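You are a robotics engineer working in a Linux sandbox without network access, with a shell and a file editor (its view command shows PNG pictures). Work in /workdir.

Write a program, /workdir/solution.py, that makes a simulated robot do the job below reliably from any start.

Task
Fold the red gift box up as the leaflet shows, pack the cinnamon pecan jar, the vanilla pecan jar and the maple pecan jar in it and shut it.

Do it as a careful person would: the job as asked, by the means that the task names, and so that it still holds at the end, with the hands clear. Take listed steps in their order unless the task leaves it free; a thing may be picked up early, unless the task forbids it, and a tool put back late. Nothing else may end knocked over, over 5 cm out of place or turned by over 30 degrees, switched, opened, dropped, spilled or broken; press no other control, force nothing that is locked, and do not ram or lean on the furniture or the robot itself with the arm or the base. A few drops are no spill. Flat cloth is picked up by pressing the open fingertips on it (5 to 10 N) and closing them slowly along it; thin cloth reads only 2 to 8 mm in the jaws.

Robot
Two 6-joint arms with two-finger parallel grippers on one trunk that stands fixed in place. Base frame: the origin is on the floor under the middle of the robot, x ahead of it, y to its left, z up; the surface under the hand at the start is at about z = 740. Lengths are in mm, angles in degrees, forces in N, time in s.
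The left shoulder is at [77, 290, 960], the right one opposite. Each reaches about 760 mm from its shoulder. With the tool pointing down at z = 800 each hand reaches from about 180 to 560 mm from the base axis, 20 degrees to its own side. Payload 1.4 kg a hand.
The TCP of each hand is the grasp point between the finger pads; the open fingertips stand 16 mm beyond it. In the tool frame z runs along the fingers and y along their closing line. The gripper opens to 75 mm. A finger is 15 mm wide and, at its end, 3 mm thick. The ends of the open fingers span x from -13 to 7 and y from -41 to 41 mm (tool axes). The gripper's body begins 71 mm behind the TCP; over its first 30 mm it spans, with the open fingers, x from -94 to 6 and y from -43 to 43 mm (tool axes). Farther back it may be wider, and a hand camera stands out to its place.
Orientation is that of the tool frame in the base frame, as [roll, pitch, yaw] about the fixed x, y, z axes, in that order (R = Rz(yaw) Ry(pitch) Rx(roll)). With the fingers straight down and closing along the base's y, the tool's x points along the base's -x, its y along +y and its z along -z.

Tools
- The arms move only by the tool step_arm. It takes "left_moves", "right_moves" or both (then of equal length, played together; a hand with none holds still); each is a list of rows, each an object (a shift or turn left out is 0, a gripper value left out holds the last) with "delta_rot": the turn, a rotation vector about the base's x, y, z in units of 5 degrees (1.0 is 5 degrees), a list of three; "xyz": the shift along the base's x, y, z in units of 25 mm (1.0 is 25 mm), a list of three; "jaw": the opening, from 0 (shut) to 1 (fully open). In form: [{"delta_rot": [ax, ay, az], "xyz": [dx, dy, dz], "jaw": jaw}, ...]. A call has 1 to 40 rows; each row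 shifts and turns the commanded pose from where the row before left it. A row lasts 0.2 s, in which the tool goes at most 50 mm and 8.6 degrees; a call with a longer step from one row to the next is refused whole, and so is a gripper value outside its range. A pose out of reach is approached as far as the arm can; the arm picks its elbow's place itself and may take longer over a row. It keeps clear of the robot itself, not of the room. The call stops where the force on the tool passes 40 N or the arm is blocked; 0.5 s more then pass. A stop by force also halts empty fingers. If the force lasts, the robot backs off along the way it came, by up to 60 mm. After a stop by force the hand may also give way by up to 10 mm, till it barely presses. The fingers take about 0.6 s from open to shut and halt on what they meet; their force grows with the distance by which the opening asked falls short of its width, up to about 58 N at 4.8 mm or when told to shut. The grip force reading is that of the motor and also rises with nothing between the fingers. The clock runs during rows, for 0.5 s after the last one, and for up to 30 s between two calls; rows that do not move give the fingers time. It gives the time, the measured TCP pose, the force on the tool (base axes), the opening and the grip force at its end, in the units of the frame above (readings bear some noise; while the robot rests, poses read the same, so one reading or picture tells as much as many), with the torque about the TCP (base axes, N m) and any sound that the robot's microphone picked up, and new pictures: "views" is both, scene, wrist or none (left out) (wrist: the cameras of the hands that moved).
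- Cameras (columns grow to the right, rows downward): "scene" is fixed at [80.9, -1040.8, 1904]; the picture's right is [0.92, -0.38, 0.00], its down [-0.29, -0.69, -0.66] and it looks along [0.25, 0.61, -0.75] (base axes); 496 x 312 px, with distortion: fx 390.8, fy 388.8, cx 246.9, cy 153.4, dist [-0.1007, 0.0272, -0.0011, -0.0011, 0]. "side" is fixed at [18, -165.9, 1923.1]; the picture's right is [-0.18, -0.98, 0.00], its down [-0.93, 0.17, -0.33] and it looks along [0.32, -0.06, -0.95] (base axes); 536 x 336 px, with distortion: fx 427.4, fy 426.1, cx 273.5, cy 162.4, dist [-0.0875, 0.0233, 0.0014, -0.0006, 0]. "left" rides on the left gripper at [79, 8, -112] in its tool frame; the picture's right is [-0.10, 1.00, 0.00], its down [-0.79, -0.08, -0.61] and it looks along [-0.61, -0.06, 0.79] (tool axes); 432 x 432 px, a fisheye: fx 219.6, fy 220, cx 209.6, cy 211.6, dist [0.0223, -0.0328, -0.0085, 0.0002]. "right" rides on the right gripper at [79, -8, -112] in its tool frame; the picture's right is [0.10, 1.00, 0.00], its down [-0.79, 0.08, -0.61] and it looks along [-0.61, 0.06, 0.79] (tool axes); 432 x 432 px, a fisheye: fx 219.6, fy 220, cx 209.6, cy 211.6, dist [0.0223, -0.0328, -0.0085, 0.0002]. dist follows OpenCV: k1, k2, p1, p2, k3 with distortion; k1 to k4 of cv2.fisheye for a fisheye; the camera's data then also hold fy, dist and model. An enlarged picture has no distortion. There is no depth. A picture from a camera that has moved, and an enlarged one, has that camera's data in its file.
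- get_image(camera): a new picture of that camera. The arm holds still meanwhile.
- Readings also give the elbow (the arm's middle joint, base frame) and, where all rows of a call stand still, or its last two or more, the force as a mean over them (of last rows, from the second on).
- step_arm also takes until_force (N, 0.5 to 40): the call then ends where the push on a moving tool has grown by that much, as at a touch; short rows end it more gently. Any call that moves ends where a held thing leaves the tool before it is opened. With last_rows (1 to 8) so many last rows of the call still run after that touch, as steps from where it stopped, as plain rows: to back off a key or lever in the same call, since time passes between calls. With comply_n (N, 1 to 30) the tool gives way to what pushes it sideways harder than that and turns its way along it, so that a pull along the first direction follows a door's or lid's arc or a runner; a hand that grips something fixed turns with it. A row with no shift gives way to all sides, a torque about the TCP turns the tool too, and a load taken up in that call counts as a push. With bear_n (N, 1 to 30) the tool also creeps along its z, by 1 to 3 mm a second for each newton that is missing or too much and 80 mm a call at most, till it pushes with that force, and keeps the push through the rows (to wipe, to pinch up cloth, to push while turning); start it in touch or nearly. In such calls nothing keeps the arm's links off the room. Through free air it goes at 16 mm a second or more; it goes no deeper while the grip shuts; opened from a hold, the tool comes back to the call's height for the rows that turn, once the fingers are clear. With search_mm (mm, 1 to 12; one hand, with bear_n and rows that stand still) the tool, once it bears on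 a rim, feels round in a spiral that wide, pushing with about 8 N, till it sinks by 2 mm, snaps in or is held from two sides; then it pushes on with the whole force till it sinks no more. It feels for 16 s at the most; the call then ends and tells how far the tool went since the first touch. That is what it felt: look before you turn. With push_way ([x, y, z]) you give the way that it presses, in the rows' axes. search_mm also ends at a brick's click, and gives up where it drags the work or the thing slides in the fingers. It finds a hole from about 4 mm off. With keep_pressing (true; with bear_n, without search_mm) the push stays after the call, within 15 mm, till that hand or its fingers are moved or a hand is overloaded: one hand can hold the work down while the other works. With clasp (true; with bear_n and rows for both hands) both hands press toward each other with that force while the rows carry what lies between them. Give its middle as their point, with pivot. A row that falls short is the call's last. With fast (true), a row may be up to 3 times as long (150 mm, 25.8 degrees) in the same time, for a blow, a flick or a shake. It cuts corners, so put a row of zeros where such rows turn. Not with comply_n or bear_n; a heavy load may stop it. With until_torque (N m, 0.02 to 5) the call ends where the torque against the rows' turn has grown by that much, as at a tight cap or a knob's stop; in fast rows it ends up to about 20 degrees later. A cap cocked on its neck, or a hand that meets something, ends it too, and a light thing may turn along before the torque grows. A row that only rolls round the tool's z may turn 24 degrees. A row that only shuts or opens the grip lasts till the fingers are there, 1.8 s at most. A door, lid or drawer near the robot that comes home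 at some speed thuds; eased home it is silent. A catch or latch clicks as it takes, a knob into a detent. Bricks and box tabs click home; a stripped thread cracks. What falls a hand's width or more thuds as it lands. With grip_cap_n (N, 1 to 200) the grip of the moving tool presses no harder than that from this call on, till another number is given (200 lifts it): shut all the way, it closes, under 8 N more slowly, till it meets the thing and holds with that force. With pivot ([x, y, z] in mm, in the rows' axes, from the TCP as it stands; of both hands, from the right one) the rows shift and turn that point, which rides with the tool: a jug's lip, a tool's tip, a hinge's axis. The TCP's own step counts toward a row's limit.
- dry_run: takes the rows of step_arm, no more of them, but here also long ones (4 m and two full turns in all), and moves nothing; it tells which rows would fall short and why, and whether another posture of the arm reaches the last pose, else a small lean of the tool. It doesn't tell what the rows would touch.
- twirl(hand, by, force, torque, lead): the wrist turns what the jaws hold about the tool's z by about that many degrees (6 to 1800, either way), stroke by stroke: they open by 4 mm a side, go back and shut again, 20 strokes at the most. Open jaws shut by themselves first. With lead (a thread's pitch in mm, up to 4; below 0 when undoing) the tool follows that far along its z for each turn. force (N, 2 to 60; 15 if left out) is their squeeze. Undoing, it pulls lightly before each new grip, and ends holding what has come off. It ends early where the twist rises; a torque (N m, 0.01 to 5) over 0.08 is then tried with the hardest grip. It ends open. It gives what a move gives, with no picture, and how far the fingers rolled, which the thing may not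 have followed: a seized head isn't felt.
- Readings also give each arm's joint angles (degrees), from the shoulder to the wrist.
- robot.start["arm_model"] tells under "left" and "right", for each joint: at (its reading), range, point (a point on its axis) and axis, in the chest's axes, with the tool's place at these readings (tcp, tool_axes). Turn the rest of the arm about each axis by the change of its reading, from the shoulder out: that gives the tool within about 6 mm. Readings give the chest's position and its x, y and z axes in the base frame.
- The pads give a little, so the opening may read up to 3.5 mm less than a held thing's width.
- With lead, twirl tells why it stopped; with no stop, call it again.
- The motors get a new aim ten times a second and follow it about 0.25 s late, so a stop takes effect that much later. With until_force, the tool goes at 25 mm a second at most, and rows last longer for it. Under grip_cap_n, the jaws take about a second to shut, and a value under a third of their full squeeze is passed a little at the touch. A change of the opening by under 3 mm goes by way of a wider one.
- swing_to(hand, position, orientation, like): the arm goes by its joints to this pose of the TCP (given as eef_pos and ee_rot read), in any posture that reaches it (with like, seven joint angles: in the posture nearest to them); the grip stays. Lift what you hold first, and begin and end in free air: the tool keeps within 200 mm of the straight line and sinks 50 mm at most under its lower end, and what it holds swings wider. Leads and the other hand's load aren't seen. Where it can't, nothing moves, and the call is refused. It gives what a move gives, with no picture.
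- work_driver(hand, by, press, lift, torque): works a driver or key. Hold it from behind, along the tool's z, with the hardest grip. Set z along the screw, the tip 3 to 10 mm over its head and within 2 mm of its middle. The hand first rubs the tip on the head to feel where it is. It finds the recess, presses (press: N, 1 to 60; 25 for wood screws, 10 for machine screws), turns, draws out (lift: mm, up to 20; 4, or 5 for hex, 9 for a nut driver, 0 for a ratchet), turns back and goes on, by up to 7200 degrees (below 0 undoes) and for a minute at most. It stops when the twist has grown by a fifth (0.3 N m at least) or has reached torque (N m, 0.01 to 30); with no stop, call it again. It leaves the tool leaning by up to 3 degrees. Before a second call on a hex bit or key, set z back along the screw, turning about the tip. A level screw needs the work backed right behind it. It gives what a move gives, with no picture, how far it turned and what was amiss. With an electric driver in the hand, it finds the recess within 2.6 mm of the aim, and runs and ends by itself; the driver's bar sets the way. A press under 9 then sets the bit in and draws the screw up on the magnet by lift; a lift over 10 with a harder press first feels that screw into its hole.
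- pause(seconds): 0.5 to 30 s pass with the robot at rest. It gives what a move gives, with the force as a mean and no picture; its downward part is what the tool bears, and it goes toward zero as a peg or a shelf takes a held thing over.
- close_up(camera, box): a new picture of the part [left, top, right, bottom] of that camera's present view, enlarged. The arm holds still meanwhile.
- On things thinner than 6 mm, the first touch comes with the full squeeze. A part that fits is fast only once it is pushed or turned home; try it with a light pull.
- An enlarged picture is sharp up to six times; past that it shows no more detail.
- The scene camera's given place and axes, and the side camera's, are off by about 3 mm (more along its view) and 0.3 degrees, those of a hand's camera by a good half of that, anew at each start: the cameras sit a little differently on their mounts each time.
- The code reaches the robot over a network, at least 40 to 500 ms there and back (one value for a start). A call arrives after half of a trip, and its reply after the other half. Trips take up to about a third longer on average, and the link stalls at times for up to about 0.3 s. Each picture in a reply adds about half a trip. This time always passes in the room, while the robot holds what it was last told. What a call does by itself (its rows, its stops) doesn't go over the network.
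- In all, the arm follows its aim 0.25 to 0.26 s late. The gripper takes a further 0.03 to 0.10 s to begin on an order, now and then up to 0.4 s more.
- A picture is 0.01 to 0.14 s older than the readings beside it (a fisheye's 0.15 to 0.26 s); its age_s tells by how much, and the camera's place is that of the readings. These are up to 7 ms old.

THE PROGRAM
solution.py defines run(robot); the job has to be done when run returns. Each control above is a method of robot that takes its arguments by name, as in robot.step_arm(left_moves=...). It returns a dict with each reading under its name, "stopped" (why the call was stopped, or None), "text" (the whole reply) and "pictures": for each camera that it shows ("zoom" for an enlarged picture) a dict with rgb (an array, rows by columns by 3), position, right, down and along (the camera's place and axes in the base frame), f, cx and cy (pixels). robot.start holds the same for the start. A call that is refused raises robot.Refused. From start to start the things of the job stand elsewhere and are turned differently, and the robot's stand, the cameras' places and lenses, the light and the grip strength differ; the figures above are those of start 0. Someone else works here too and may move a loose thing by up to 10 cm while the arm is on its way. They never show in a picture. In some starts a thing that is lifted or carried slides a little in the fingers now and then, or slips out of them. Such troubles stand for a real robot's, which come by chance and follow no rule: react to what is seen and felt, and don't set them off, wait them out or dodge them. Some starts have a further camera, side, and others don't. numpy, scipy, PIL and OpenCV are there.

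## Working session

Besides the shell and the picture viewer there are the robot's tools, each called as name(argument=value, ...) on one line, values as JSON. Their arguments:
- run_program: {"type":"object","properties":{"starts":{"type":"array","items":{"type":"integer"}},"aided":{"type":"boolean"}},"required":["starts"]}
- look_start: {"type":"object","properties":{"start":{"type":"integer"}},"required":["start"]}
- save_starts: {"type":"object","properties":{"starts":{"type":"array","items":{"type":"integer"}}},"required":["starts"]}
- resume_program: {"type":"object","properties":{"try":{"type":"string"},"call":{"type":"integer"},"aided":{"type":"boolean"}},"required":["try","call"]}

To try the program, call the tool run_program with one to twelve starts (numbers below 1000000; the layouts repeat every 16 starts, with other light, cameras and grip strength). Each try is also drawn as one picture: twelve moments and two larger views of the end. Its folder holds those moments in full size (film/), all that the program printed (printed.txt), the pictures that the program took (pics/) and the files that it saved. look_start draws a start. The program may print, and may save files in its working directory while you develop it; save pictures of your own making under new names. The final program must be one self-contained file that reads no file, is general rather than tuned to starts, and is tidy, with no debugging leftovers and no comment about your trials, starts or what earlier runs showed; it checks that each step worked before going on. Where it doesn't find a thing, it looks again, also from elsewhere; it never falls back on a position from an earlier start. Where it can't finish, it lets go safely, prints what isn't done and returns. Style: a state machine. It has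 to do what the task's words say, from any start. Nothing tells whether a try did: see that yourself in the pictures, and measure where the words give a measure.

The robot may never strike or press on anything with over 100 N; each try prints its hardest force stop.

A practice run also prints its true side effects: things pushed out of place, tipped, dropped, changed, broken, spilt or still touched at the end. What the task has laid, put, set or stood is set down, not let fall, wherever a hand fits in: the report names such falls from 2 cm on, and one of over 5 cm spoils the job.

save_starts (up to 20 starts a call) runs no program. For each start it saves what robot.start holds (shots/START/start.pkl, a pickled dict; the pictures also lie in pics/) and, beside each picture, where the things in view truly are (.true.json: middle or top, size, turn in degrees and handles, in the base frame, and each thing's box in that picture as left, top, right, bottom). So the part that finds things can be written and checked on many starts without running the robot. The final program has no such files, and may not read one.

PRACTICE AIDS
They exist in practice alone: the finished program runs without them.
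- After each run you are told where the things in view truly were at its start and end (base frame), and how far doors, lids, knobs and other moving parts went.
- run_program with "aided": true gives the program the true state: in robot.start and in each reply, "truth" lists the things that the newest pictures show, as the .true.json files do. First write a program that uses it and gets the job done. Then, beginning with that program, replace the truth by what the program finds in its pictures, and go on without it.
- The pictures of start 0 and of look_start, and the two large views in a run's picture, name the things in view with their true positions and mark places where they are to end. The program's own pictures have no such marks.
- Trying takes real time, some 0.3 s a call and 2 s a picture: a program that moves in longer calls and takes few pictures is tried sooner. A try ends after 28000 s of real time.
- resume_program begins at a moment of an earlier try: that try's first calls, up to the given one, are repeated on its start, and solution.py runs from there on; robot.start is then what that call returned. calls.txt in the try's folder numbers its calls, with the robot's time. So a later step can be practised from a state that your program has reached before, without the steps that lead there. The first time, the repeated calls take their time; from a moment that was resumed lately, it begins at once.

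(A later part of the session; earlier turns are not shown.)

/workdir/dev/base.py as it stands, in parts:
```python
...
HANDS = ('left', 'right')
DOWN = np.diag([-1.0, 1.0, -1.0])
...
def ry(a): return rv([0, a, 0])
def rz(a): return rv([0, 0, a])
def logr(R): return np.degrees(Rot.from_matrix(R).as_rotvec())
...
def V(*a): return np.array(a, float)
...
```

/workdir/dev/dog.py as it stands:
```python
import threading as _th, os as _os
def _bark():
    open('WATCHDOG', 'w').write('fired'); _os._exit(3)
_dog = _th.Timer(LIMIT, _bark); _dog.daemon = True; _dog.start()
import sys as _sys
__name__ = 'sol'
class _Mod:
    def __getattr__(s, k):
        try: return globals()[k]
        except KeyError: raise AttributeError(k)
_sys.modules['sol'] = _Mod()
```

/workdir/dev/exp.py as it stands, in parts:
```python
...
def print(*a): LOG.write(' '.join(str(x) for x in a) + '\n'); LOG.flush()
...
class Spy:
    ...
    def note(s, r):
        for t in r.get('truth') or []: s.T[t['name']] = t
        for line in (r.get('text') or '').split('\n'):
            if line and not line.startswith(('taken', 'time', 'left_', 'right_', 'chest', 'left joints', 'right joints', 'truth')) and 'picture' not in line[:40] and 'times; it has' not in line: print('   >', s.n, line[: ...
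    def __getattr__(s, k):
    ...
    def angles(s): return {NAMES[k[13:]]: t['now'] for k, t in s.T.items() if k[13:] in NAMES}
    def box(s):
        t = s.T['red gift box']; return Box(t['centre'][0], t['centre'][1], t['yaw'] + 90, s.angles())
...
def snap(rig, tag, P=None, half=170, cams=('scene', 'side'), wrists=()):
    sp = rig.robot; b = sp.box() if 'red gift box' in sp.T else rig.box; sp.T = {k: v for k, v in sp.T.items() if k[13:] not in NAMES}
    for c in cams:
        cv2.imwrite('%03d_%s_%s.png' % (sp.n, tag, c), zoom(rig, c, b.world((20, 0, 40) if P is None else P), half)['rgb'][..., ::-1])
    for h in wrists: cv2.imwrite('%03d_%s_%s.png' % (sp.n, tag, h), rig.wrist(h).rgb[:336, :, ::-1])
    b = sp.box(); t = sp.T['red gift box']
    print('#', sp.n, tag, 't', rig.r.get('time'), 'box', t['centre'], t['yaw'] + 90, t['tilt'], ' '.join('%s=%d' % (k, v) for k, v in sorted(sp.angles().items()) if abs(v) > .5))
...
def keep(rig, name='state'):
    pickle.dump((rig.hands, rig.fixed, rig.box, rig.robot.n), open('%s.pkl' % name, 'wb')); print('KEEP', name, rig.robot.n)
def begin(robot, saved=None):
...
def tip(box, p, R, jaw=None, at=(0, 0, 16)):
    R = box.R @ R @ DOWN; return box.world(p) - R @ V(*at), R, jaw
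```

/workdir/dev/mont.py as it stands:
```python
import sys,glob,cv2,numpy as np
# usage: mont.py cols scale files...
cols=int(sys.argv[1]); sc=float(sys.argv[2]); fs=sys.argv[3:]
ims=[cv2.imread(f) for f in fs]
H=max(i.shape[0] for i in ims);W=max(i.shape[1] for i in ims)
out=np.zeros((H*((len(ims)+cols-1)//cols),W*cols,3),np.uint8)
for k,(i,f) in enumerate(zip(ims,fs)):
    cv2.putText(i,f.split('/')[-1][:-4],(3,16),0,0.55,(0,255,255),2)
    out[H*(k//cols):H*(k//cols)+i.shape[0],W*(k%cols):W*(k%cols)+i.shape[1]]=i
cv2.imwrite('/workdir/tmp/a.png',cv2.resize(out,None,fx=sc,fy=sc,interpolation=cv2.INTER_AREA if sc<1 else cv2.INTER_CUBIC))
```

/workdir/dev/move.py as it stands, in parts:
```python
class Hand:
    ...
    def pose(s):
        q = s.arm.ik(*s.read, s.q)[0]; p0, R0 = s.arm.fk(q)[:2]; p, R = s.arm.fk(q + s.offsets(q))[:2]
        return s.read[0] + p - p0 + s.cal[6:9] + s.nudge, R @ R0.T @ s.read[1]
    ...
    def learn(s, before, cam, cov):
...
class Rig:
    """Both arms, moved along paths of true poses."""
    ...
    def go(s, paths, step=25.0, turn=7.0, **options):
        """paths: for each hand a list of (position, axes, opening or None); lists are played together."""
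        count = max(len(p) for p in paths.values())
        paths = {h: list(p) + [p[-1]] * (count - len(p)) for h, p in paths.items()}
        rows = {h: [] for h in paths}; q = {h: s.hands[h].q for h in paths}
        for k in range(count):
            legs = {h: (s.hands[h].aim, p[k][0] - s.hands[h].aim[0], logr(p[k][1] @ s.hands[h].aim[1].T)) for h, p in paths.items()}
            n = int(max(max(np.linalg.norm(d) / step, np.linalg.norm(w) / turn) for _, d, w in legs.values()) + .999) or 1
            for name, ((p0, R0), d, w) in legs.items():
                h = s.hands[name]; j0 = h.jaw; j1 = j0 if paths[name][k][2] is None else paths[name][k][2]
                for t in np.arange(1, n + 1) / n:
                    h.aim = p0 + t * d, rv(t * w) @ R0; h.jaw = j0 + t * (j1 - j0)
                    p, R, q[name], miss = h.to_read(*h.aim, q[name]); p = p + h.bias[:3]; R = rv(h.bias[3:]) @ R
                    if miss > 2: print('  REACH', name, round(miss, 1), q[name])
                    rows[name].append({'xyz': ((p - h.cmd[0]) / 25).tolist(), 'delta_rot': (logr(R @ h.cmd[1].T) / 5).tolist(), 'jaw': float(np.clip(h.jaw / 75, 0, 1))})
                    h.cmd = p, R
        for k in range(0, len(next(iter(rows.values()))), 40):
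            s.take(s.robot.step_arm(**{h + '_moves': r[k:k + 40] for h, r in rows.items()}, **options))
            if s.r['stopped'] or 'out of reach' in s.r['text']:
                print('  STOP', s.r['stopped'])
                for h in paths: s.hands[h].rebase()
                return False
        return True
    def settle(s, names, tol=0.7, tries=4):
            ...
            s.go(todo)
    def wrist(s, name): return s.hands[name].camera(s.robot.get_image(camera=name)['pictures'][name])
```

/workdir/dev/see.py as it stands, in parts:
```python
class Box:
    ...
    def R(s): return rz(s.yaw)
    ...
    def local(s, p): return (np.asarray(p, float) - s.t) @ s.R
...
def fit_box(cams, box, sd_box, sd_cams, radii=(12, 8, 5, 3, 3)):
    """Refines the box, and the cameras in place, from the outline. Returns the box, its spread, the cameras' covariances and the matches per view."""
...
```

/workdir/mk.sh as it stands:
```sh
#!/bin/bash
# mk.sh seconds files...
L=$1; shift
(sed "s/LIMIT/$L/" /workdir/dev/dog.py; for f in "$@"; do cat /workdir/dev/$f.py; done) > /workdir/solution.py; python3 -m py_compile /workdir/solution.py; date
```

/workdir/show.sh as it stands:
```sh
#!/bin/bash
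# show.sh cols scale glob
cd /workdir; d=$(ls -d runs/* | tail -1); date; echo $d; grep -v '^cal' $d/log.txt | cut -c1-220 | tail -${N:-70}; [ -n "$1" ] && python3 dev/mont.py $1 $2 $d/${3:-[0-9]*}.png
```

resume_program(try="009_start9", call=15, aided=true)

```text
start 9: the program ran to its end; ended at 41 s after 16 calls; force stops 0; side effects: gift box is still touched; picture: runs/011_start9/film.png
truly, at the start (base frame, mm): red gift box middle [388.0, 30.0, 741.0], turned -82.0 degrees; cinnamon pecan jar middle [518.0, 240.0, 761.0], turned -59.0 degrees; red gift box inside top [392.0, 31.0, 743.0], turned -82.0 degrees; vanilla pecan jar middle [604.0, 217.0, 761.0], turned 11.0 degrees; maple pecan jar middle [361.0, -273.0, 761.0], turned -90.0 degrees; red gift box right front ear middle [319.0, -106.0, 741.0], turned to -0.0 degrees (shut 90.0, open 0.0); red gift box right outer wall middle [407.0, -104.0, 741.0], turned to -0.0 degrees (shut 90.0, open 0.0); red gift box front wall middle [300.0, 18.0, 741.0], turned to 0.0 degrees (shut 90.0, open 0.0); red gift box right wall top middle [412.0, -140.0, 741.0], turned to 0.0 degrees (shut 90.0, open 0.0); red gift box right inner wall middle [417.0, -175.0, 741.0], turned to 0.0 degrees (shut 90.0, open 0.0); red gift box right back ear middle [492.0, -81.0, 741.0], turned to 0.0 degrees (shut 90.0, open 0.0); large flame ring middle [355.0, 380.0, 749.0], turned -81.0 degrees; red gift box back wall middle [476.0, 43.0, 741.0], turned to -0.0 degrees (shut 90.0, open 0.0); red gift box left front ear middle [284.0, 142.0, 741.0], turned to -0.0 degrees (shut 90.0, open 0.0); red gift box left outer wall middle [369.0, 165.0, 741.0], turned to -0.0 degrees (shut 90.0, open 0.0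); red gift box right lid wing middle [579.0, -60.0, 741.0], turned to 0.0 degrees (shut 90.0, open 0.0)
truly, at the end (base frame, mm): red gift box middle [392.0, 32.0, 741.0], turned -80.0 degrees; cinnamon pecan jar middle [518.0, 240.0, 761.0], turned -59.0 degrees; red gift box inside top [396.0, 33.0, 743.0], turned -80.0 degrees; vanilla pecan jar middle [604.0, 217.0, 761.0], turned 11.0 degrees; maple pecan jar middle [361.0, -273.0, 761.0], turned -90.0 degrees; red gift box left outer wall middle [368.0, 166.0, 742.0], turned to 0.0 degrees (shut 90.0, open 0.0); red gift box front wall middle [305.0, 16.0, 742.0], turned to 0.2 degrees (shut 90.0, open 0.0); red gift box left back ear middle [456.0, 171.0, 742.0], turned to 0.0 degrees (shut 90.0, open 0.0); red gift box left wall top middle [361.0, 201.0, 742.0], turned to -0.0 degrees (shut 90.0, open 0.0); red gift box right front ear middle [328.0, -106.0, 742.0], turned to 0.0 degrees (shut 90.0, open 0.0); red gift box left front ear middle [284.0, 140.0, 742.0], turned to 0.0 degrees (shut 90.0, open 0.0); red gift box back wall middle [480.0, 48.0, 741.0], turned to -0.0 degrees (shut 90.0, open 0.0); red gift box left inner wall middle [355.0, 236.0, 742.0], turned to -0.0 degrees (shut 90.0, open 0.0); red gift box right outer wall middle [417.0, -101.0, 742.0], turned to 0.0 degrees (shut 90.0, open 0.0); red gift box left lid wing middle [545.0, 178.0, 742.0], turned to 0.0 degrees (shut 90.0, open 0.0); red gift box right wall top middle [423.0, -137.0, 742.0], turned to -0.0 degrees (shut 90.0, open 0.0)
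truly, parts that move: red gift box right front ear turns from 90 (shut) to 0 (open) degrees: -0 at the start, -0 to -0 on the way, 0 at the end; red gift box right outer wall turns from 90 (shut) to 0 (open) degrees: -0 at the start, -0 to -0 on the way, 0 at the end; red gift box front wall turns from 90 (shut) to 0 (open) degrees: 0 at the start, 0 to 0.4 on the way, 0.2 at the end; red gift box right wall top turns from 90 (shut) to 0 (open) degrees: 0 at the start, 0 to 0 on the way, -0 at the end; red gift box right inner wall turns from 90 (shut) to 0 (open) degrees: 0 at the start, 0 to 0 on the way, 0 at the end; red gift box right back ear turns from 90 (shut) to 0 (open) degrees: 0 at the start, 0 to 0 on the way, 0 at the end; red gift box back wall turns from 90 (shut) to 0 (open) degrees: -0 at the start, -0 to -0 on the way, -0 at the end; red gift box left front ear turns from 90 (shut) to 0 (open) degrees: -0 at the start, -0 to -0 on the way, 0 at the end
```

```bash
/workdir/show.sh 4 0.7 '*scene'
```

```text
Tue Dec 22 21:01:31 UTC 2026
runs/011_start9
   21 hold l tip [10.8 85.1  2.3] err [0.8 0.1 5.3] F [-0.8  0.2 10.5] o 75.0
   21 hold r tip [-123.6  -45.     7.3] err [ 0.4 -0.  -0.7] F [-2.3 -1.   0.5] o 0.1
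   > 22 stopped in row 7 (right hand): the force on the tool changed by as much as was asked; the commanded pose now lies on the row's line, as far along as the tool got
  STOP stopped in row 7 (right hand): the force on the tool changed by as much as was asked; the commanded pose now lies on the row's line, as far along as the tool got
   tip touch [-127.2  -45.9    3.1] [0.4 1.8 1.9]
   tip -124 [-126.3  -45.4    3.5] [0.2 1.2 0.1]
   tip -121 [-125.6  -46.6    3.6] [-3.1 -0.9  0.9]
   tip -119 [-124.5  -47.     3.8] [-4.  -1.8  0.8]
   tip -117 [-122.3  -48.1    3.7] [-3.1 -2.4  0.5]
   tip 2 [-121.   -47.5    4.3] [-2.5 -2.2  0.5]
   tip 3 [-120.5  -48.     4.6] [-1.6 -0.6 -1. ]
   tip 5 [-120.1  -47.     6.4] [-2.2 -1.2 -0.8]
   tip 8 [-117.9  -45.3    8.7] [ 0.5 -0.7 -1. ]
   tip in [-117.9  -45.3    8.7] [ 0.5 -0.7 -1. ]
# 31 in t 40.0 box [392.0, 32.0, 741.0] 10.0 0 
```

```bash
cd /workdir; sed -i "s/print('  STOP', s.r\['stopped'\])/pass/" dev/move.py; sed -i "s/line\[:200\]/line.replace('the force on the tool changed by as much as was asked', 'TOUCH').split('; the commanded')[0][:170]/" dev/exp.py
cat > dev/e7.py <<'EOF'
def run(robot):
    rig = begin(robot, '009_start9/state'); box = rig.box; L, Rt = rig.hands['left'], rig.hands['right']
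    at = (0, -39, 16)
    def B(z, a, jaw): return tip(box, (-47.5, -45, z), ry(a) @ rz(90), jaw, at)
    def where(t): p = box.local(Rt.pose()[0] + Rt.pose()[1] @ at); print('   tip', t, p, Rt.force @ box.R, Rt.opening, rig.r['right_gripper_force'], logr(box.R.T @ Rt.pose()[1] @ (rz(90) @ DOWN).T)); return p
    def see(tag): where(tag); snap(rig, tag, (-60, 0, 20), 110, ('scene',), ['right'])
    rig.go({'left': [tip(box, (10, 200, 112), rz(-60), 75)], 'right': [B(12, -2, 75)]})
    c = rig.wrist('right'); c0 = copy.copy(c); _, _, cov, hits = fit_box([c], box, np.zeros(19), [(5, 2)]); print(hits, Rt.learn(c0, c, cov[0]))
    rig.go({'right': [B(12, -2, 75)]}); rig.settle(['right'])
    rig.go({'right': [B(-4, -2, 75)]}, step=1, until_force=3); z0 = where('touch')[2]
    rig.go({'right': [B(z0 - 5, -2, 75)]}); where('press')
    Rt.jaw = 0; rig.go({'right': [B(z0 - 5, -2, 0)]}, grip_cap_n=6); where('squeeze')
    for a in (0, 2, 5, 10, 20, 35):
        rig.go({'right': [B(z0 - 5, a, 0)]}, turn=1 + a / 8); where(a)
        if a in (10, 35): see('a%d' % a)
    rig.go({'right': [B(z0 - 5, 35, 75)]}); see('open')
    rig.go({'right': [B(z0 + 60, 25, 75)]}); see('off')
    keep(rig, 'front')
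EOF
./mk.sh 400 base model see move exp e7
```

```text
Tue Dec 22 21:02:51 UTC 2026
```

resume_program(try="009_start9", call=15, aided=true)

```text
start 9: the program ran to its end; ended at 50 s after 24 calls; force stops 0; side effects: none; picture: runs/012_start9/film.png
truly, at the start (base frame, mm): red gift box middle [388.0, 30.0, 741.0], turned -82.0 degrees; cinnamon pecan jar middle [518.0, 240.0, 761.0], turned -59.0 degrees; red gift box inside top [392.0, 31.0, 743.0], turned -82.0 degrees; vanilla pecan jar middle [604.0, 217.0, 761.0], turned 11.0 degrees; maple pecan jar middle [361.0, -273.0, 761.0], turned -90.0 degrees; red gift box right front ear middle [319.0, -106.0, 741.0], turned to -0.0 degrees (shut 90.0, open 0.0); red gift box right outer wall middle [407.0, -104.0, 741.0], turned to -0.0 degrees (shut 90.0, open 0.0); red gift box front wall middle [300.0, 18.0, 741.0], turned to 0.0 degrees (shut 90.0, open 0.0); red gift box right wall top middle [412.0, -140.0, 741.0], turned to 0.0 degrees (shut 90.0, open 0.0); red gift box right inner wall middle [417.0, -175.0, 741.0], turned to 0.0 degrees (shut 90.0, open 0.0); red gift box right back ear middle [492.0, -81.0, 741.0], turned to 0.0 degrees (shut 90.0, open 0.0); large flame ring middle [355.0, 380.0, 749.0], turned -81.0 degrees; red gift box back wall middle [476.0, 43.0, 741.0], turned to -0.0 degrees (shut 90.0, open 0.0); red gift box left front ear middle [284.0, 142.0, 741.0], turned to -0.0 degrees (shut 90.0, open 0.0); red gift box left outer wall middle [369.0, 165.0, 741.0], turned to -0.0 degrees (shut 90.0, open 0.0); red gift box right lid wing middle [579.0, -60.0, 741.0], turned to 0.0 degrees (shut 90.0, open 0.0)
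truly, at the end (base frame, mm): red gift box middle [413.0, 32.0, 742.0], turned -79.0 degrees; cinnamon pecan jar middle [518.0, 240.0, 761.0], turned -59.0 degrees; red gift box inside top [417.0, 33.0, 743.0], turned -79.0 degrees; vanilla pecan jar middle [610.0, 221.0, 761.0], turned 7.0 degrees; maple pecan jar middle [361.0, -273.0, 761.0], turned -90.0 degrees; red gift box front wall middle [326.0, 15.0, 742.0], turned to 0.0 degrees (shut 90.0, open 0.0); red gift box right front ear middle [351.0, -108.0, 742.0], turned to 0.7 degrees (shut 90.0, open 0.0); red gift box left inner wall middle [373.0, 235.0, 742.0], turned to -0.0 degrees (shut 90.0, open 0.0); red gift box left wall top middle [380.0, 201.0, 742.0], turned to -0.0 degrees (shut 90.0, open 0.0); red gift box left outer wall middle [387.0, 165.0, 742.0], turned to 0.0 degrees (shut 90.0, open 0.0); red gift box right outer wall middle [439.0, -102.0, 742.0], turned to 0.0 degrees (shut 90.0, open 0.0); red gift box left front ear middle [303.0, 138.0, 742.0], turned to 0.2 degrees (shut 90.0, open 0.0); red gift box left back ear middle [475.0, 171.0, 742.0], turned to 0.0 degrees (shut 90.0, open 0.0); red gift box right wall top middle [446.0, -137.0, 742.0], turned to -0.0 degrees (shut 90.0, open 0.0); large flame ring middle [355.0, 380.0, 749.0], turned -81.0 degrees; red gift box right inner wall middle [453.0, -171.0, 742.0], turned to -0.0 degrees (shut 90.0, open 0.0)
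truly, parts that move: red gift box right front ear turns from 90 (shut) to 0 (open) degrees: -0 at the start, -0 to 0.7 on the way, 0.7 at the end; red gift box right outer wall turns from 90 (shut) to 0 (open) degrees: -0 at the start, -0 to -0 on the way, 0 at the end; red gift box front wall turns from 90 (shut) to 0 (open) degrees: 0 at the start, -0.1 to 0 on the way, 0 at the end; red gift box right wall top turns from 90 (shut) to 0 (open) degrees: 0 at the start, 0 to 0 on the way, -0 at the end; red gift box right inner wall turns from 90 (shut) to 0 (open) degrees: 0 at the start, 0 to 0 on the way, -0 at the end; red gift box right back ear turns from 90 (shut) to 0 (open) degrees: 0 at the start, 0 to 0 on the way, 0 at the end; red gift box back wall turns from 90 (shut) to 0 (open) degrees: -0 at the start, -0 to -0 on the way, -0 at the end; red gift box left front ear turns from 90 (shut) to 0 (open) degrees: -0 at the start, -0 to 0.2 on the way, 0.2 at the end
```

```bash
/workdir/show.sh 4 0.7 '*scene'
```

```text
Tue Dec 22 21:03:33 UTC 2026
runs/012_start9
[115] [ 0.4 -2.2 -1.8 -0.6  0.3  0.2]
   > 21 stopped in row 4 (right hand): TOUCH
   tip touch [-48.4 -45.7   9.5] [-0.  -0.1  0.2] 74.9 0.1 [-0.1 -1.8  0.1]
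   tip press [-47.4 -44.7   6.1] [ 0.3 -0.1  1.5] 74.9 0.1 [-0.2 -2.1  0.1]
   tip squeeze [-51.9 -47.5   6.4] [-0.9 -0.4  1.3] 0.1 0.2 [-0.8 -1.4 -0.1]
   tip 0 [-48.9 -46.8   6.1] [-1.6 -1.3  0.7] 0.1 0.0 [-0.6 -0.1 -0.3]
   tip 2 [-46.3 -44.5   5.9] [-2.2 -2.4  0.5] 0.1 0.1 [-0.2  1.2  0. ]
   tip 5 [-46.5 -45.3   6.4] [-1.2 -1.9 -0.2] 0.1 0.0 [-0.3  4.3  0.1]
   tip 10 [-46.2 -45.8   6.8] [-2.  -2.1  1.4] 0.1 0.0 [-0.2  9.2  0.1]
   tip a10 [-46.2 -45.8   6.8] [-2.  -2.1  1.4] 0.1 0.0 [-0.2  9.2  0.1]
# 29 a10 t 40.6 box [412.0, 32.0, 742.0] 11.0 0 fearR=0
   > 30 right hand out of reach, approached as far as the arm can: row 2 (row 2: the arm would meet the other arm; short by 2.0 mm and 3.0 degrees)
   tip 20 [-46.5 -45.7   6.1] [-4.1 -2.   0.3] 0.1 0.1 [-0.3 12.4 -0.2]
   > 31 right hand out of reach, approached as far as the arm can: row 1 (row 1: the arm would meet the other arm; short by 2.0 mm and 4.0 degrees)
   tip 35 [-46.  -46.1   5.5] [ 1.6  2.6 -1.4] 0.1 0.1 [-0.4 13.  -0. ]
   tip a35 [-46.  -46.1   5.5] [ 1.6  2.6 -1.4] 0.1 0.1 [-0.4 13.  -0. ]
# 33 a35 t 44.0 box [412.0, 32.0, 742.0] 11.0 0 fearR=0
   > 34 right hand out of reach, approached as far as the arm can: row 1 (row 1: the arm would meet the other arm; short by 3.0 mm and 6.0 degrees)
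   tip open [-46.3 -45.4   5.5] [-1.1 -1.6  0.1] 18.8 0.1 [-0.4 13.   0.1]
# 36 open t 46.1 box [412.0, 32.0, 742.0] 11.0 0 fearR=0
   > 37 right hand out of reach, approached as far as the arm can: row 1 (row 1: the arm would meet the other arm; short by 21.0 mm and 4.0 degrees)
   tip off [-46.7 -45.4   6.3] [-1.8 -1.8  0.3] 75.0 0.0 [-0.1 13.5 -0.1]
# 39 off t 48.7 box [413.0, 32.0, 742.0] 11.0 0 fearR=0
KEEP front 39
```

View /workdir/tmp/a.png

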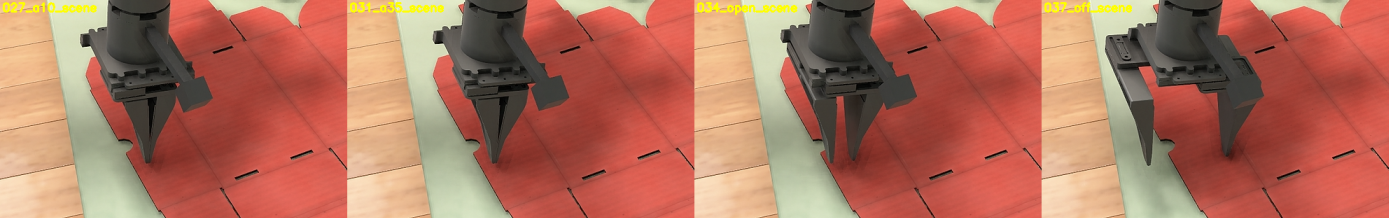

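```bash
cd /workdir
python3 - <<'EOF'
s=open('dev/move.py').read()
s=s.replace("    def wrist(","""    def shift(s, moves, **options):
        return s.go({n: [(s.hands[n].aim[0] + d, s.hands[n].aim[1], None)] for n, d in moves.items()}, **options)
    def press(s, names, force):
        for _ in range(9):
            lack = {n: force - s.hands[n].force[2] for n in names}
            moves = {n: V(0, 0, -np.clip(f / 2.5, 1, 4)) for n, f in lack.items() if f > 1.5}
            if not moves: return True
            s.shift(moves, step=2.5)
        return False
    def wrist(""")
open('dev/move.py','w').write(s)
s=open('dev/e7.py').read()
s=s.replace("(10, 200, 112), rz(-60)","(-50, 330, 150), rz(0)")
s=s.replace("rig.go({'right': [B(-4, -2, 75)]}, step=1, until_force=3); z0 = where('touch')[2]","rig.go({'right': [B(3, -2, 75)]}); rig.press(['right'], 12); z0 = 5 + box.local(Rt.aim[0] + Rt.aim[1] @ at)[2]; print(z0)")
open('dev/e7.py','w').write(s)
EOF
./mk.sh 400 base model see move exp e7
```

```text
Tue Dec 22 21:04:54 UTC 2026
```

resume_program(try="009_start9", call=15, aided=true)

```text
start 9: the program ran to its end; ended at 53 s after 25 calls; force stops 0; side effects: none; picture: runs/013_start9/film.png
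truly, at the start (base frame, mm): red gift box middle [388.0, 30.0, 741.0], turned -82.0 degrees; cinnamon pecan jar middle [518.0, 240.0, 761.0], turned -59.0 degrees; red gift box inside top [392.0, 31.0, 743.0], turned -82.0 degrees; vanilla pecan jar middle [604.0, 217.0, 761.0], turned 11.0 degrees; maple pecan jar middle [361.0, -273.0, 761.0], turned -90.0 degrees; red gift box right front ear middle [319.0, -106.0, 741.0], turned to -0.0 degrees (shut 90.0, open 0.0); red gift box right outer wall middle [407.0, -104.0, 741.0], turned to -0.0 degrees (shut 90.0, open 0.0); red gift box front wall middle [300.0, 18.0, 741.0], turned to 0.0 degrees (shut 90.0, open 0.0); red gift box right wall top middle [412.0, -140.0, 741.0], turned to 0.0 degrees (shut 90.0, open 0.0); red gift box right inner wall middle [417.0, -175.0, 741.0], turned to 0.0 degrees (shut 90.0, open 0.0); red gift box right back ear middle [492.0, -81.0, 741.0], turned to 0.0 degrees (shut 90.0, open 0.0); large flame ring middle [355.0, 380.0, 749.0], turned -81.0 degrees; red gift box back wall middle [476.0, 43.0, 741.0], turned to -0.0 degrees (shut 90.0, open 0.0); red gift box left front ear middle [284.0, 142.0, 741.0], turned to -0.0 degrees (shut 90.0, open 0.0); red gift box left outer wall middle [369.0, 165.0, 741.0], turned to -0.0 degrees (shut 90.0, open 0.0); red gift box right lid wing middle [579.0, -60.0, 741.0], turned to 0.0 degrees (shut 90.0, open 0.0)
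truly, at the end (base frame, mm): red gift box middle [393.0, 35.0, 742.0], turned -82.0 degrees; cinnamon pecan jar middle [518.0, 240.0, 761.0], turned -59.0 degrees; red gift box inside top [397.0, 35.0, 743.0], turned -82.0 degrees; vanilla pecan jar middle [604.0, 217.0, 761.0], turned 11.0 degrees; maple pecan jar middle [361.0, -273.0, 761.0], turned -90.0 degrees; red gift box front wall middle [305.0, 22.0, 742.0], turned to 0.6 degrees (shut 90.0, open 0.0); red gift box right front ear middle [323.0, -101.0, 742.0], turned to 0.0 degrees (shut 90.0, open 0.0); red gift box right outer wall middle [411.0, -100.0, 742.0], turned to 0.5 degrees (shut 90.0, open 0.0); large flame ring middle [355.0, 380.0, 749.0], turned -81.0 degrees; red gift box right wall top middle [416.0, -136.0, 742.0], turned to 0.1 degrees (shut 90.0, open 0.0); red gift box left front ear middle [289.0, 146.0, 742.0], turned to 0.3 degrees (shut 90.0, open 0.0); red gift box right inner wall middle [421.0, -170.0, 742.0], turned to 0.0 degrees (shut 90.0, open 0.0); red gift box back wall middle [481.0, 47.0, 742.0], turned to -0.0 degrees (shut 90.0, open 0.0); red gift box right back ear middle [497.0, -77.0, 742.0], turned to 0.0 degrees (shut 90.0, open 0.0); red gift box left inner wall middle [364.0, 240.0, 742.0], turned to -0.1 degrees (shut 90.0, open 0.0); red gift box left outer wall middle [374.0, 169.0, 742.0], turned to 0.2 degrees (shut 90.0, open 0.0)
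truly, parts that move: red gift box right front ear turns from 90 (shut) to 0 (open) degrees: -0 at the start, -0 to -0 on the way, 0 at the end; red gift box right outer wall turns from 90 (shut) to 0 (open) degrees: -0 at the start, -0 to 0.7 on the way, 0.5 at the end; red gift box front wall turns from 90 (shut) to 0 (open) degrees: 0 at the start, 0 to 7.3 on the way, 0.6 at the end; red gift box right wall top turns from 90 (shut) to 0 (open) degrees: 0 at the start, 0 to 0.1 on the way, 0.1 at the end; red gift box right inner wall turns from 90 (shut) to 0 (open) degrees: 0 at the start, 0 to 0 on the way, 0 at the end; red gift box right back ear turns from 90 (shut) to 0 (open) degrees: 0 at the start, 0 to 0 on the way, 0 at the end; red gift box back wall turns from 90 (shut) to 0 (open) degrees: -0 at the start, -0 to -0 on the way, -0 at the end; red gift box left front ear turns from 90 (shut) to 0 (open) degrees: -0 at the start, -0 to 0.3 on the way, 0.3 at the end
```

```bash
/workdir/show.sh 4 0.7 '*scene'
```

```text
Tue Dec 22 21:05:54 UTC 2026
runs/013_start9
[115] [ 1.7 -3.4 -1.7 -0.6  0.3 -0. ]
4.240000000000009
   tip press [-46.7 -46.2   4.3] [-3.5 -1.8 12.3] 74.6 0.0 [-0.3 -2.2 -0. ]
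   tip squeeze [-46.6 -46.4   4.6] [-2.1  3.3 11.2] 70.0 4.7 [-0.8 -2.2 -0.1]
   tip 0 [-46.5 -46.3   4.4] [-3.7 -0.5  9.4] 70.0 4.1 [-0.8 -0.8  0. ]
   tip 2 [-46.7 -46.1   4.4] [-4.3 -0.6  7.6] 69.9 3.9 [-0.9  1.4  0.1]
   tip 5 [-46.7 -46.    4.4] [-3.4 -1.8  8.1] 69.9 3.9 [-0.9  4.5  0.1]
   tip 10 [-43.5 -45.7   3.1] [3.1 2.7 5.8] 47.2 0.1 [-0.5  9.   0.2]
   tip a10 [-43.5 -45.7   3.1] [3.1 2.7 5.8] 47.2 0.1 [-0.5  9.   0.2]
# 30 a10 t 43.3 box [384.0, 30.0, 741.0] 8.0 0 
   tip 20 [-45.8 -44.1   0.2] [-4.4 -2.7  0.8] 11.5 0.1 [-0.1 19.5 -0.1]
   tip 35 [-35.2 -36.7  -5.3] [-5.4 -3.1  0.3] 0.0 0.0 [ 1.3 31.9  0.6]
   tip a35 [-35.2 -36.7  -5.3] [-5.4 -3.1  0.3] 0.0 0.0 [ 1.3 31.9  0.6]
# 34 a35 t 47.1 box [380.0, 29.0, 742.0] 7.0 0 
   tip open [-38.1 -33.1   3.4] [-9.7 -3.9 16.3] 73.7 0.1 [ 2.1 32.1 -3.5]
# 37 open t 49.7 box [394.0, 36.0, 741.0] 8.0 0 front=0 outerR=0
   tip off [-47.2 -45.1  64.3] [ 4.2  3.8 -0.5] 74.8 0.1 [ 0.  25.3  0.1]
# 40 off t 52.2 box [393.0, 35.0, 742.0] 8.0 0 front=0
KEEP front 40
```

View /workdir/tmp/a.png

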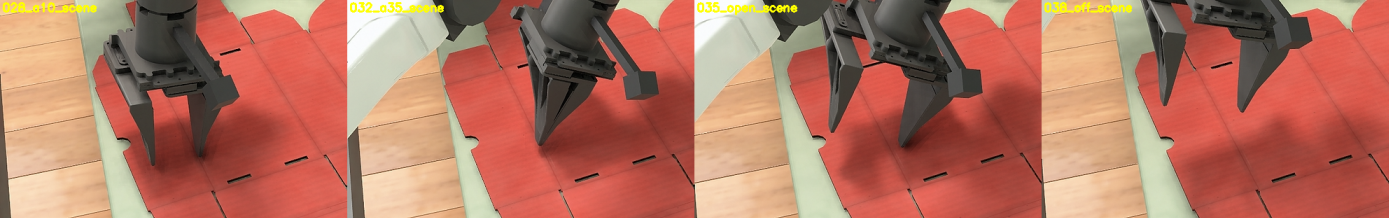

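```bash
cd /workdir; cat > dev/e7.py <<'EOF'
def run(robot):
    rig = begin(robot, '009_start9/state'); box = rig.box; L, Rt = rig.hands['left'], rig.hands['right']
    at = (0, -39, 16)
    def B(z, a, jaw, x=-48.5): return tip(box, (x, -45, z), ry(a) @ rz(90), jaw, at)
    def where(t): p = box.local(Rt.pose()[0] + Rt.pose()[1] @ at); print('   tip', t, p, Rt.force @ box.R, Rt.opening, rig.r['right_gripper_force'], logr(box.R.T @ Rt.pose()[1] @ (rz(90) @ DOWN).T), rig.r['right_moment']); return p
    def see(tag): where(tag); snap(rig, tag, (-60, 0, 20), 110, ('scene',), ['right'])
    rig.go({'left': [tip(box, (-50, 330, 150), rz(0), 75)], 'right': [B(12, -2, 75)]})
    c = rig.wrist('right'); c0 = copy.copy(c); _, _, cov, hits = fit_box([c], box, np.zeros(19), [(5, 2)]); print(hits, Rt.learn(c0, c, cov[0]))
    rig.go({'right': [B(12, -2.5, 75)]}); rig.settle(['right'])
    rig.go({'right': [B(3, -2.5, 75)]}); rig.press(['right'], 24); z0 = box.local(Rt.aim[0] + Rt.aim[1] @ at)[2]; where('press')
    Rt.jaw = 0; rig.go({'right': [B(z0, -2.5, 0)]}, grip_cap_n=14); where('squeeze')
    Rt.jaw = 55; rig.go({'right': [B(z0 - 1, 10, 55), B(z0 - 2, 40, 55)]}, turn=5); see('a40')
    rig.go({'right': [B(z0 + 10, 40, 75)]}); see('open')
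    rig.go({'right': [B(z0 + 70, 25, 75)]}); see('off')
    keep(rig, 'front')
    a0 = rig.robot.angles().get('front', 5); box = rig.robot.box()
    if a0 < 8: return
    at = (0, 0, 16); R2 = ry(-35) @ rz(90)
    def arc(r, a, R): return tip(box, (-56.5 - r * np.cos(np.radians(a)), -60, r * np.sin(np.radians(a))), R, 0, at)
    rig.go({'left': [tip(box, (10, 85, 12), rz(-90), 30)], 'right': [arc(110, 35, R2), arc(75, 5, R2)]}); rig.settle(HANDS); rig.shift({'left': V(0, 0, -9)}); rig.press(['left'], 20)
    for top in (90, 125):
        rig.go({'right': [arc(55, a, R2 if a < 100 else ry(-15) @ rz(90)) for a in np.linspace(6, top, 7)]}, step=15); see('a%d' % top)
        rig.go({'right': [arc(55, a, R2) for a in np.linspace(top - 20, 10, 4)]}); see('rel%d' % top)
    rig.robot.pause(seconds=5); see('later')
    keep(rig, 'front2')
EOF
./mk.sh 400 base model see move exp e7
```

```text
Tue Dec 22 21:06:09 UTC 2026
```

resume_program(try="009_start9", call=15, aided=true)

```text
start 9: the program crashed; ended at 40 s after 11 calls; force stops 0; side effects: gift box is still touched; gift box front is still touched; picture: runs/014_start9/film.png
truly, at the start (base frame, mm): red gift box middle [388.0, 30.0, 741.0], turned -82.0 degrees; cinnamon pecan jar middle [518.0, 240.0, 761.0], turned -59.0 degrees; red gift box inside top [392.0, 31.0, 743.0], turned -82.0 degrees; vanilla pecan jar middle [604.0, 217.0, 761.0], turned 11.0 degrees; maple pecan jar middle [361.0, -273.0, 761.0], turned -90.0 degrees; red gift box right front ear middle [319.0, -106.0, 741.0], turned to -0.0 degrees (shut 90.0, open 0.0); red gift box right outer wall middle [407.0, -104.0, 741.0], turned to -0.0 degrees (shut 90.0, open 0.0); red gift box front wall middle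 [300.0, 18.0, 741.0], turned to 0.0 degrees (shut 90.0, open 0.0); red gift box right wall top middle [412.0, -140.0, 741.0], turned to 0.0 degrees (shut 90.0, open 0.0); red gift box right inner wall middle [417.0, -175.0, 741.0], turned to 0.0 degrees (shut 90.0, open 0.0); red gift box right back ear middle [492.0, -81.0, 741.0], turned to 0.0 degrees (shut 90.0, open 0.0); large flame ring middle [355.0, 380.0, 749.0], turned -81.0 degrees; red gift box back wall middle [476.0, 43.0, 741.0], turned to -0.0 degrees (shut 90.0, open 0.0); red gift box left front ear middle [284.0, 142.0, 741.0], turned to -0.0 degrees (shut 90.0, open 0.0); red gift box left outer wall middle [369.0, 165.0, 741.0], turned to -0.0 degrees (shut 90.0, open 0.0); red gift box right lid wing middle [579.0, -60.0, 741.0], turned to 0.0 degrees (shut 90.0, open 0.0)
truly, at the end (base frame, mm): red gift box middle [386.0, 30.0, 742.0], turned -82.0 degrees; cinnamon pecan jar middle [518.0, 240.0, 761.0], turned -59.0 degrees; red gift box inside top [390.0, 31.0, 743.0], turned -82.0 degrees; vanilla pecan jar middle [604.0, 217.0, 761.0], turned 11.0 degrees; maple pecan jar middle [361.0, -273.0, 761.0], turned -90.0 degrees; red gift box front wall middle [298.0, 18.0, 742.0], turned to 0.1 degrees (shut 90.0, open 0.0); red gift box right front ear middle [317.0, -106.0, 742.0], turned to 0.0 degrees (shut 90.0, open 0.0); red gift box right outer wall middle [405.0, -105.0, 742.0], turned to 0.0 degrees (shut 90.0, open 0.0); red gift box right wall top middle [410.0, -140.0, 742.0], turned to -0.0 degrees (shut 90.0, open 0.0); large flame ring middle [355.0, 380.0, 749.0], turned -81.0 degrees; red gift box left front ear middle [282.0, 142.0, 742.0], turned to 0.0 degrees (shut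 90.0, open 0.0); red gift box back wall middle [474.0, 42.0, 742.0], turned to -0.0 degrees (shut 90.0, open 0.0); red gift box right inner wall middle [415.0, -175.0, 742.0], turned to -0.0 degrees (shut 90.0, open 0.0); red gift box right back ear middle [490.0, -82.0, 742.0], turned to 0.0 degrees (shut 90.0, open 0.0); red gift box left outer wall middle [367.0, 165.0, 742.0], turned to 0.2 degrees (shut 90.0, open 0.0); red gift box left inner wall middle [358.0, 235.0, 742.0], turned to -0.0 degrees (shut 90.0, open 0.0)
truly, parts that move: red gift box right front ear turns from 90 (shut) to 0 (open) degrees: -0 at the start, -0 to -0 on the way, 0 at the end; red gift box right outer wall turns from 90 (shut) to 0 (open) degrees: -0 at the start, -0 to -0 on the way, 0 at the end; red gift box front wall turns from 90 (shut) to 0 (open) degrees: 0 at the start, 0 to 0.1 on the way, 0.1 at the end; red gift box right wall top turns from 90 (shut) to 0 (open) degrees: 0 at the start, 0 to 0 on the way, -0 at the end; red gift box right inner wall turns from 90 (shut) to 0 (open) degrees: 0 at the start, 0 to 0 on the way, -0 at the end; red gift box right back ear turns from 90 (shut) to 0 (open) degrees: 0 at the start, 0 to 0 on the way, 0 at the end; red gift box back wall turns from 90 (shut) to 0 (open) degrees: -0 at the start, -0 to -0 on the way, -0 at the end; red gift box left front ear turns from 90 (shut) to 0 (open) degrees: -0 at the start, -0 to -0 on the way, 0 at the end
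Traceback (most recent call last):
  File "solution.py", line 359, in run
    Rt.jaw = 55; rig.go({'right': [B(z0 - 1, 10, 55), B(z0 - 2, 40, 55)]}, turn=5); see('a40')
                 ~~~~~~^^^^^^^^^^^^^^^^^^^^^^^^^^^^^^^^^^^^^^^^^^^^^^^^^^^^^^^^^^^
  File "solution.py", line 269, in go
    s.take(s.robot.step_arm(**{h + '_moves': r[k:k + 40] for h, r in rows.items()}, **options))
           ~~~~~~~~~~~~~~~~^^^^^^^^^^^^^^^^^^^^^^^^^^^^^^^^^^^^^^^^^^^^^^^^^^^^^^^^^^^^^^^^^^^
  File "solution.py", line 309, in f
    r = getattr(s._r, k)(**kw); s.n += 1; s.note(r); return r
Refused: row 9 steps farther than a row can; nothing moved
```

```bash
/workdir/show.sh 4 0.7 '*scene'
```

```text
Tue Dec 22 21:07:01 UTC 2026
runs/014_start9
[115] [ 1.5 -3.3 -1.8 -0.6  0.3  0. ]
   tip press [-48.9 -45.5   3.4] [ 0.5  0.2 24.6] 74.6 0.1 [-0.4 -2.2  0.2] [0.01, 0.85, -0.12]
   tip squeeze [-51.2 -46.8   3.5] [-3.7  1.8 23.5] 65.9 8.4 [-1.1 -2.3 -0.2] [0.04, 0.19, -0.06]
  REACH right 64.9 [ 43.6  81.2  30.5  88.   68.  -60.5][ WARN:0@0.009] global loadsave.cpp:275 findDecoder imread_('runs/014_start9/*scene.png'): can't open/read file: check file path/integrity
Traceback (most recent call last):
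  File "/workdir/dev/mont.py", line 5, in <module>
    H=max(i.shape[0] for i in ims);W=max(i.shape[1] for i in ims)
  File "/workdir/dev/mont.py", line 5, in <genexpr>
    H=max(i.shape[0] for i in ims);W=max(i.shape[1] for i in ims)
          ^^^^^^^
AttributeError: 'NoneType' object has no attribute 'shape'
```

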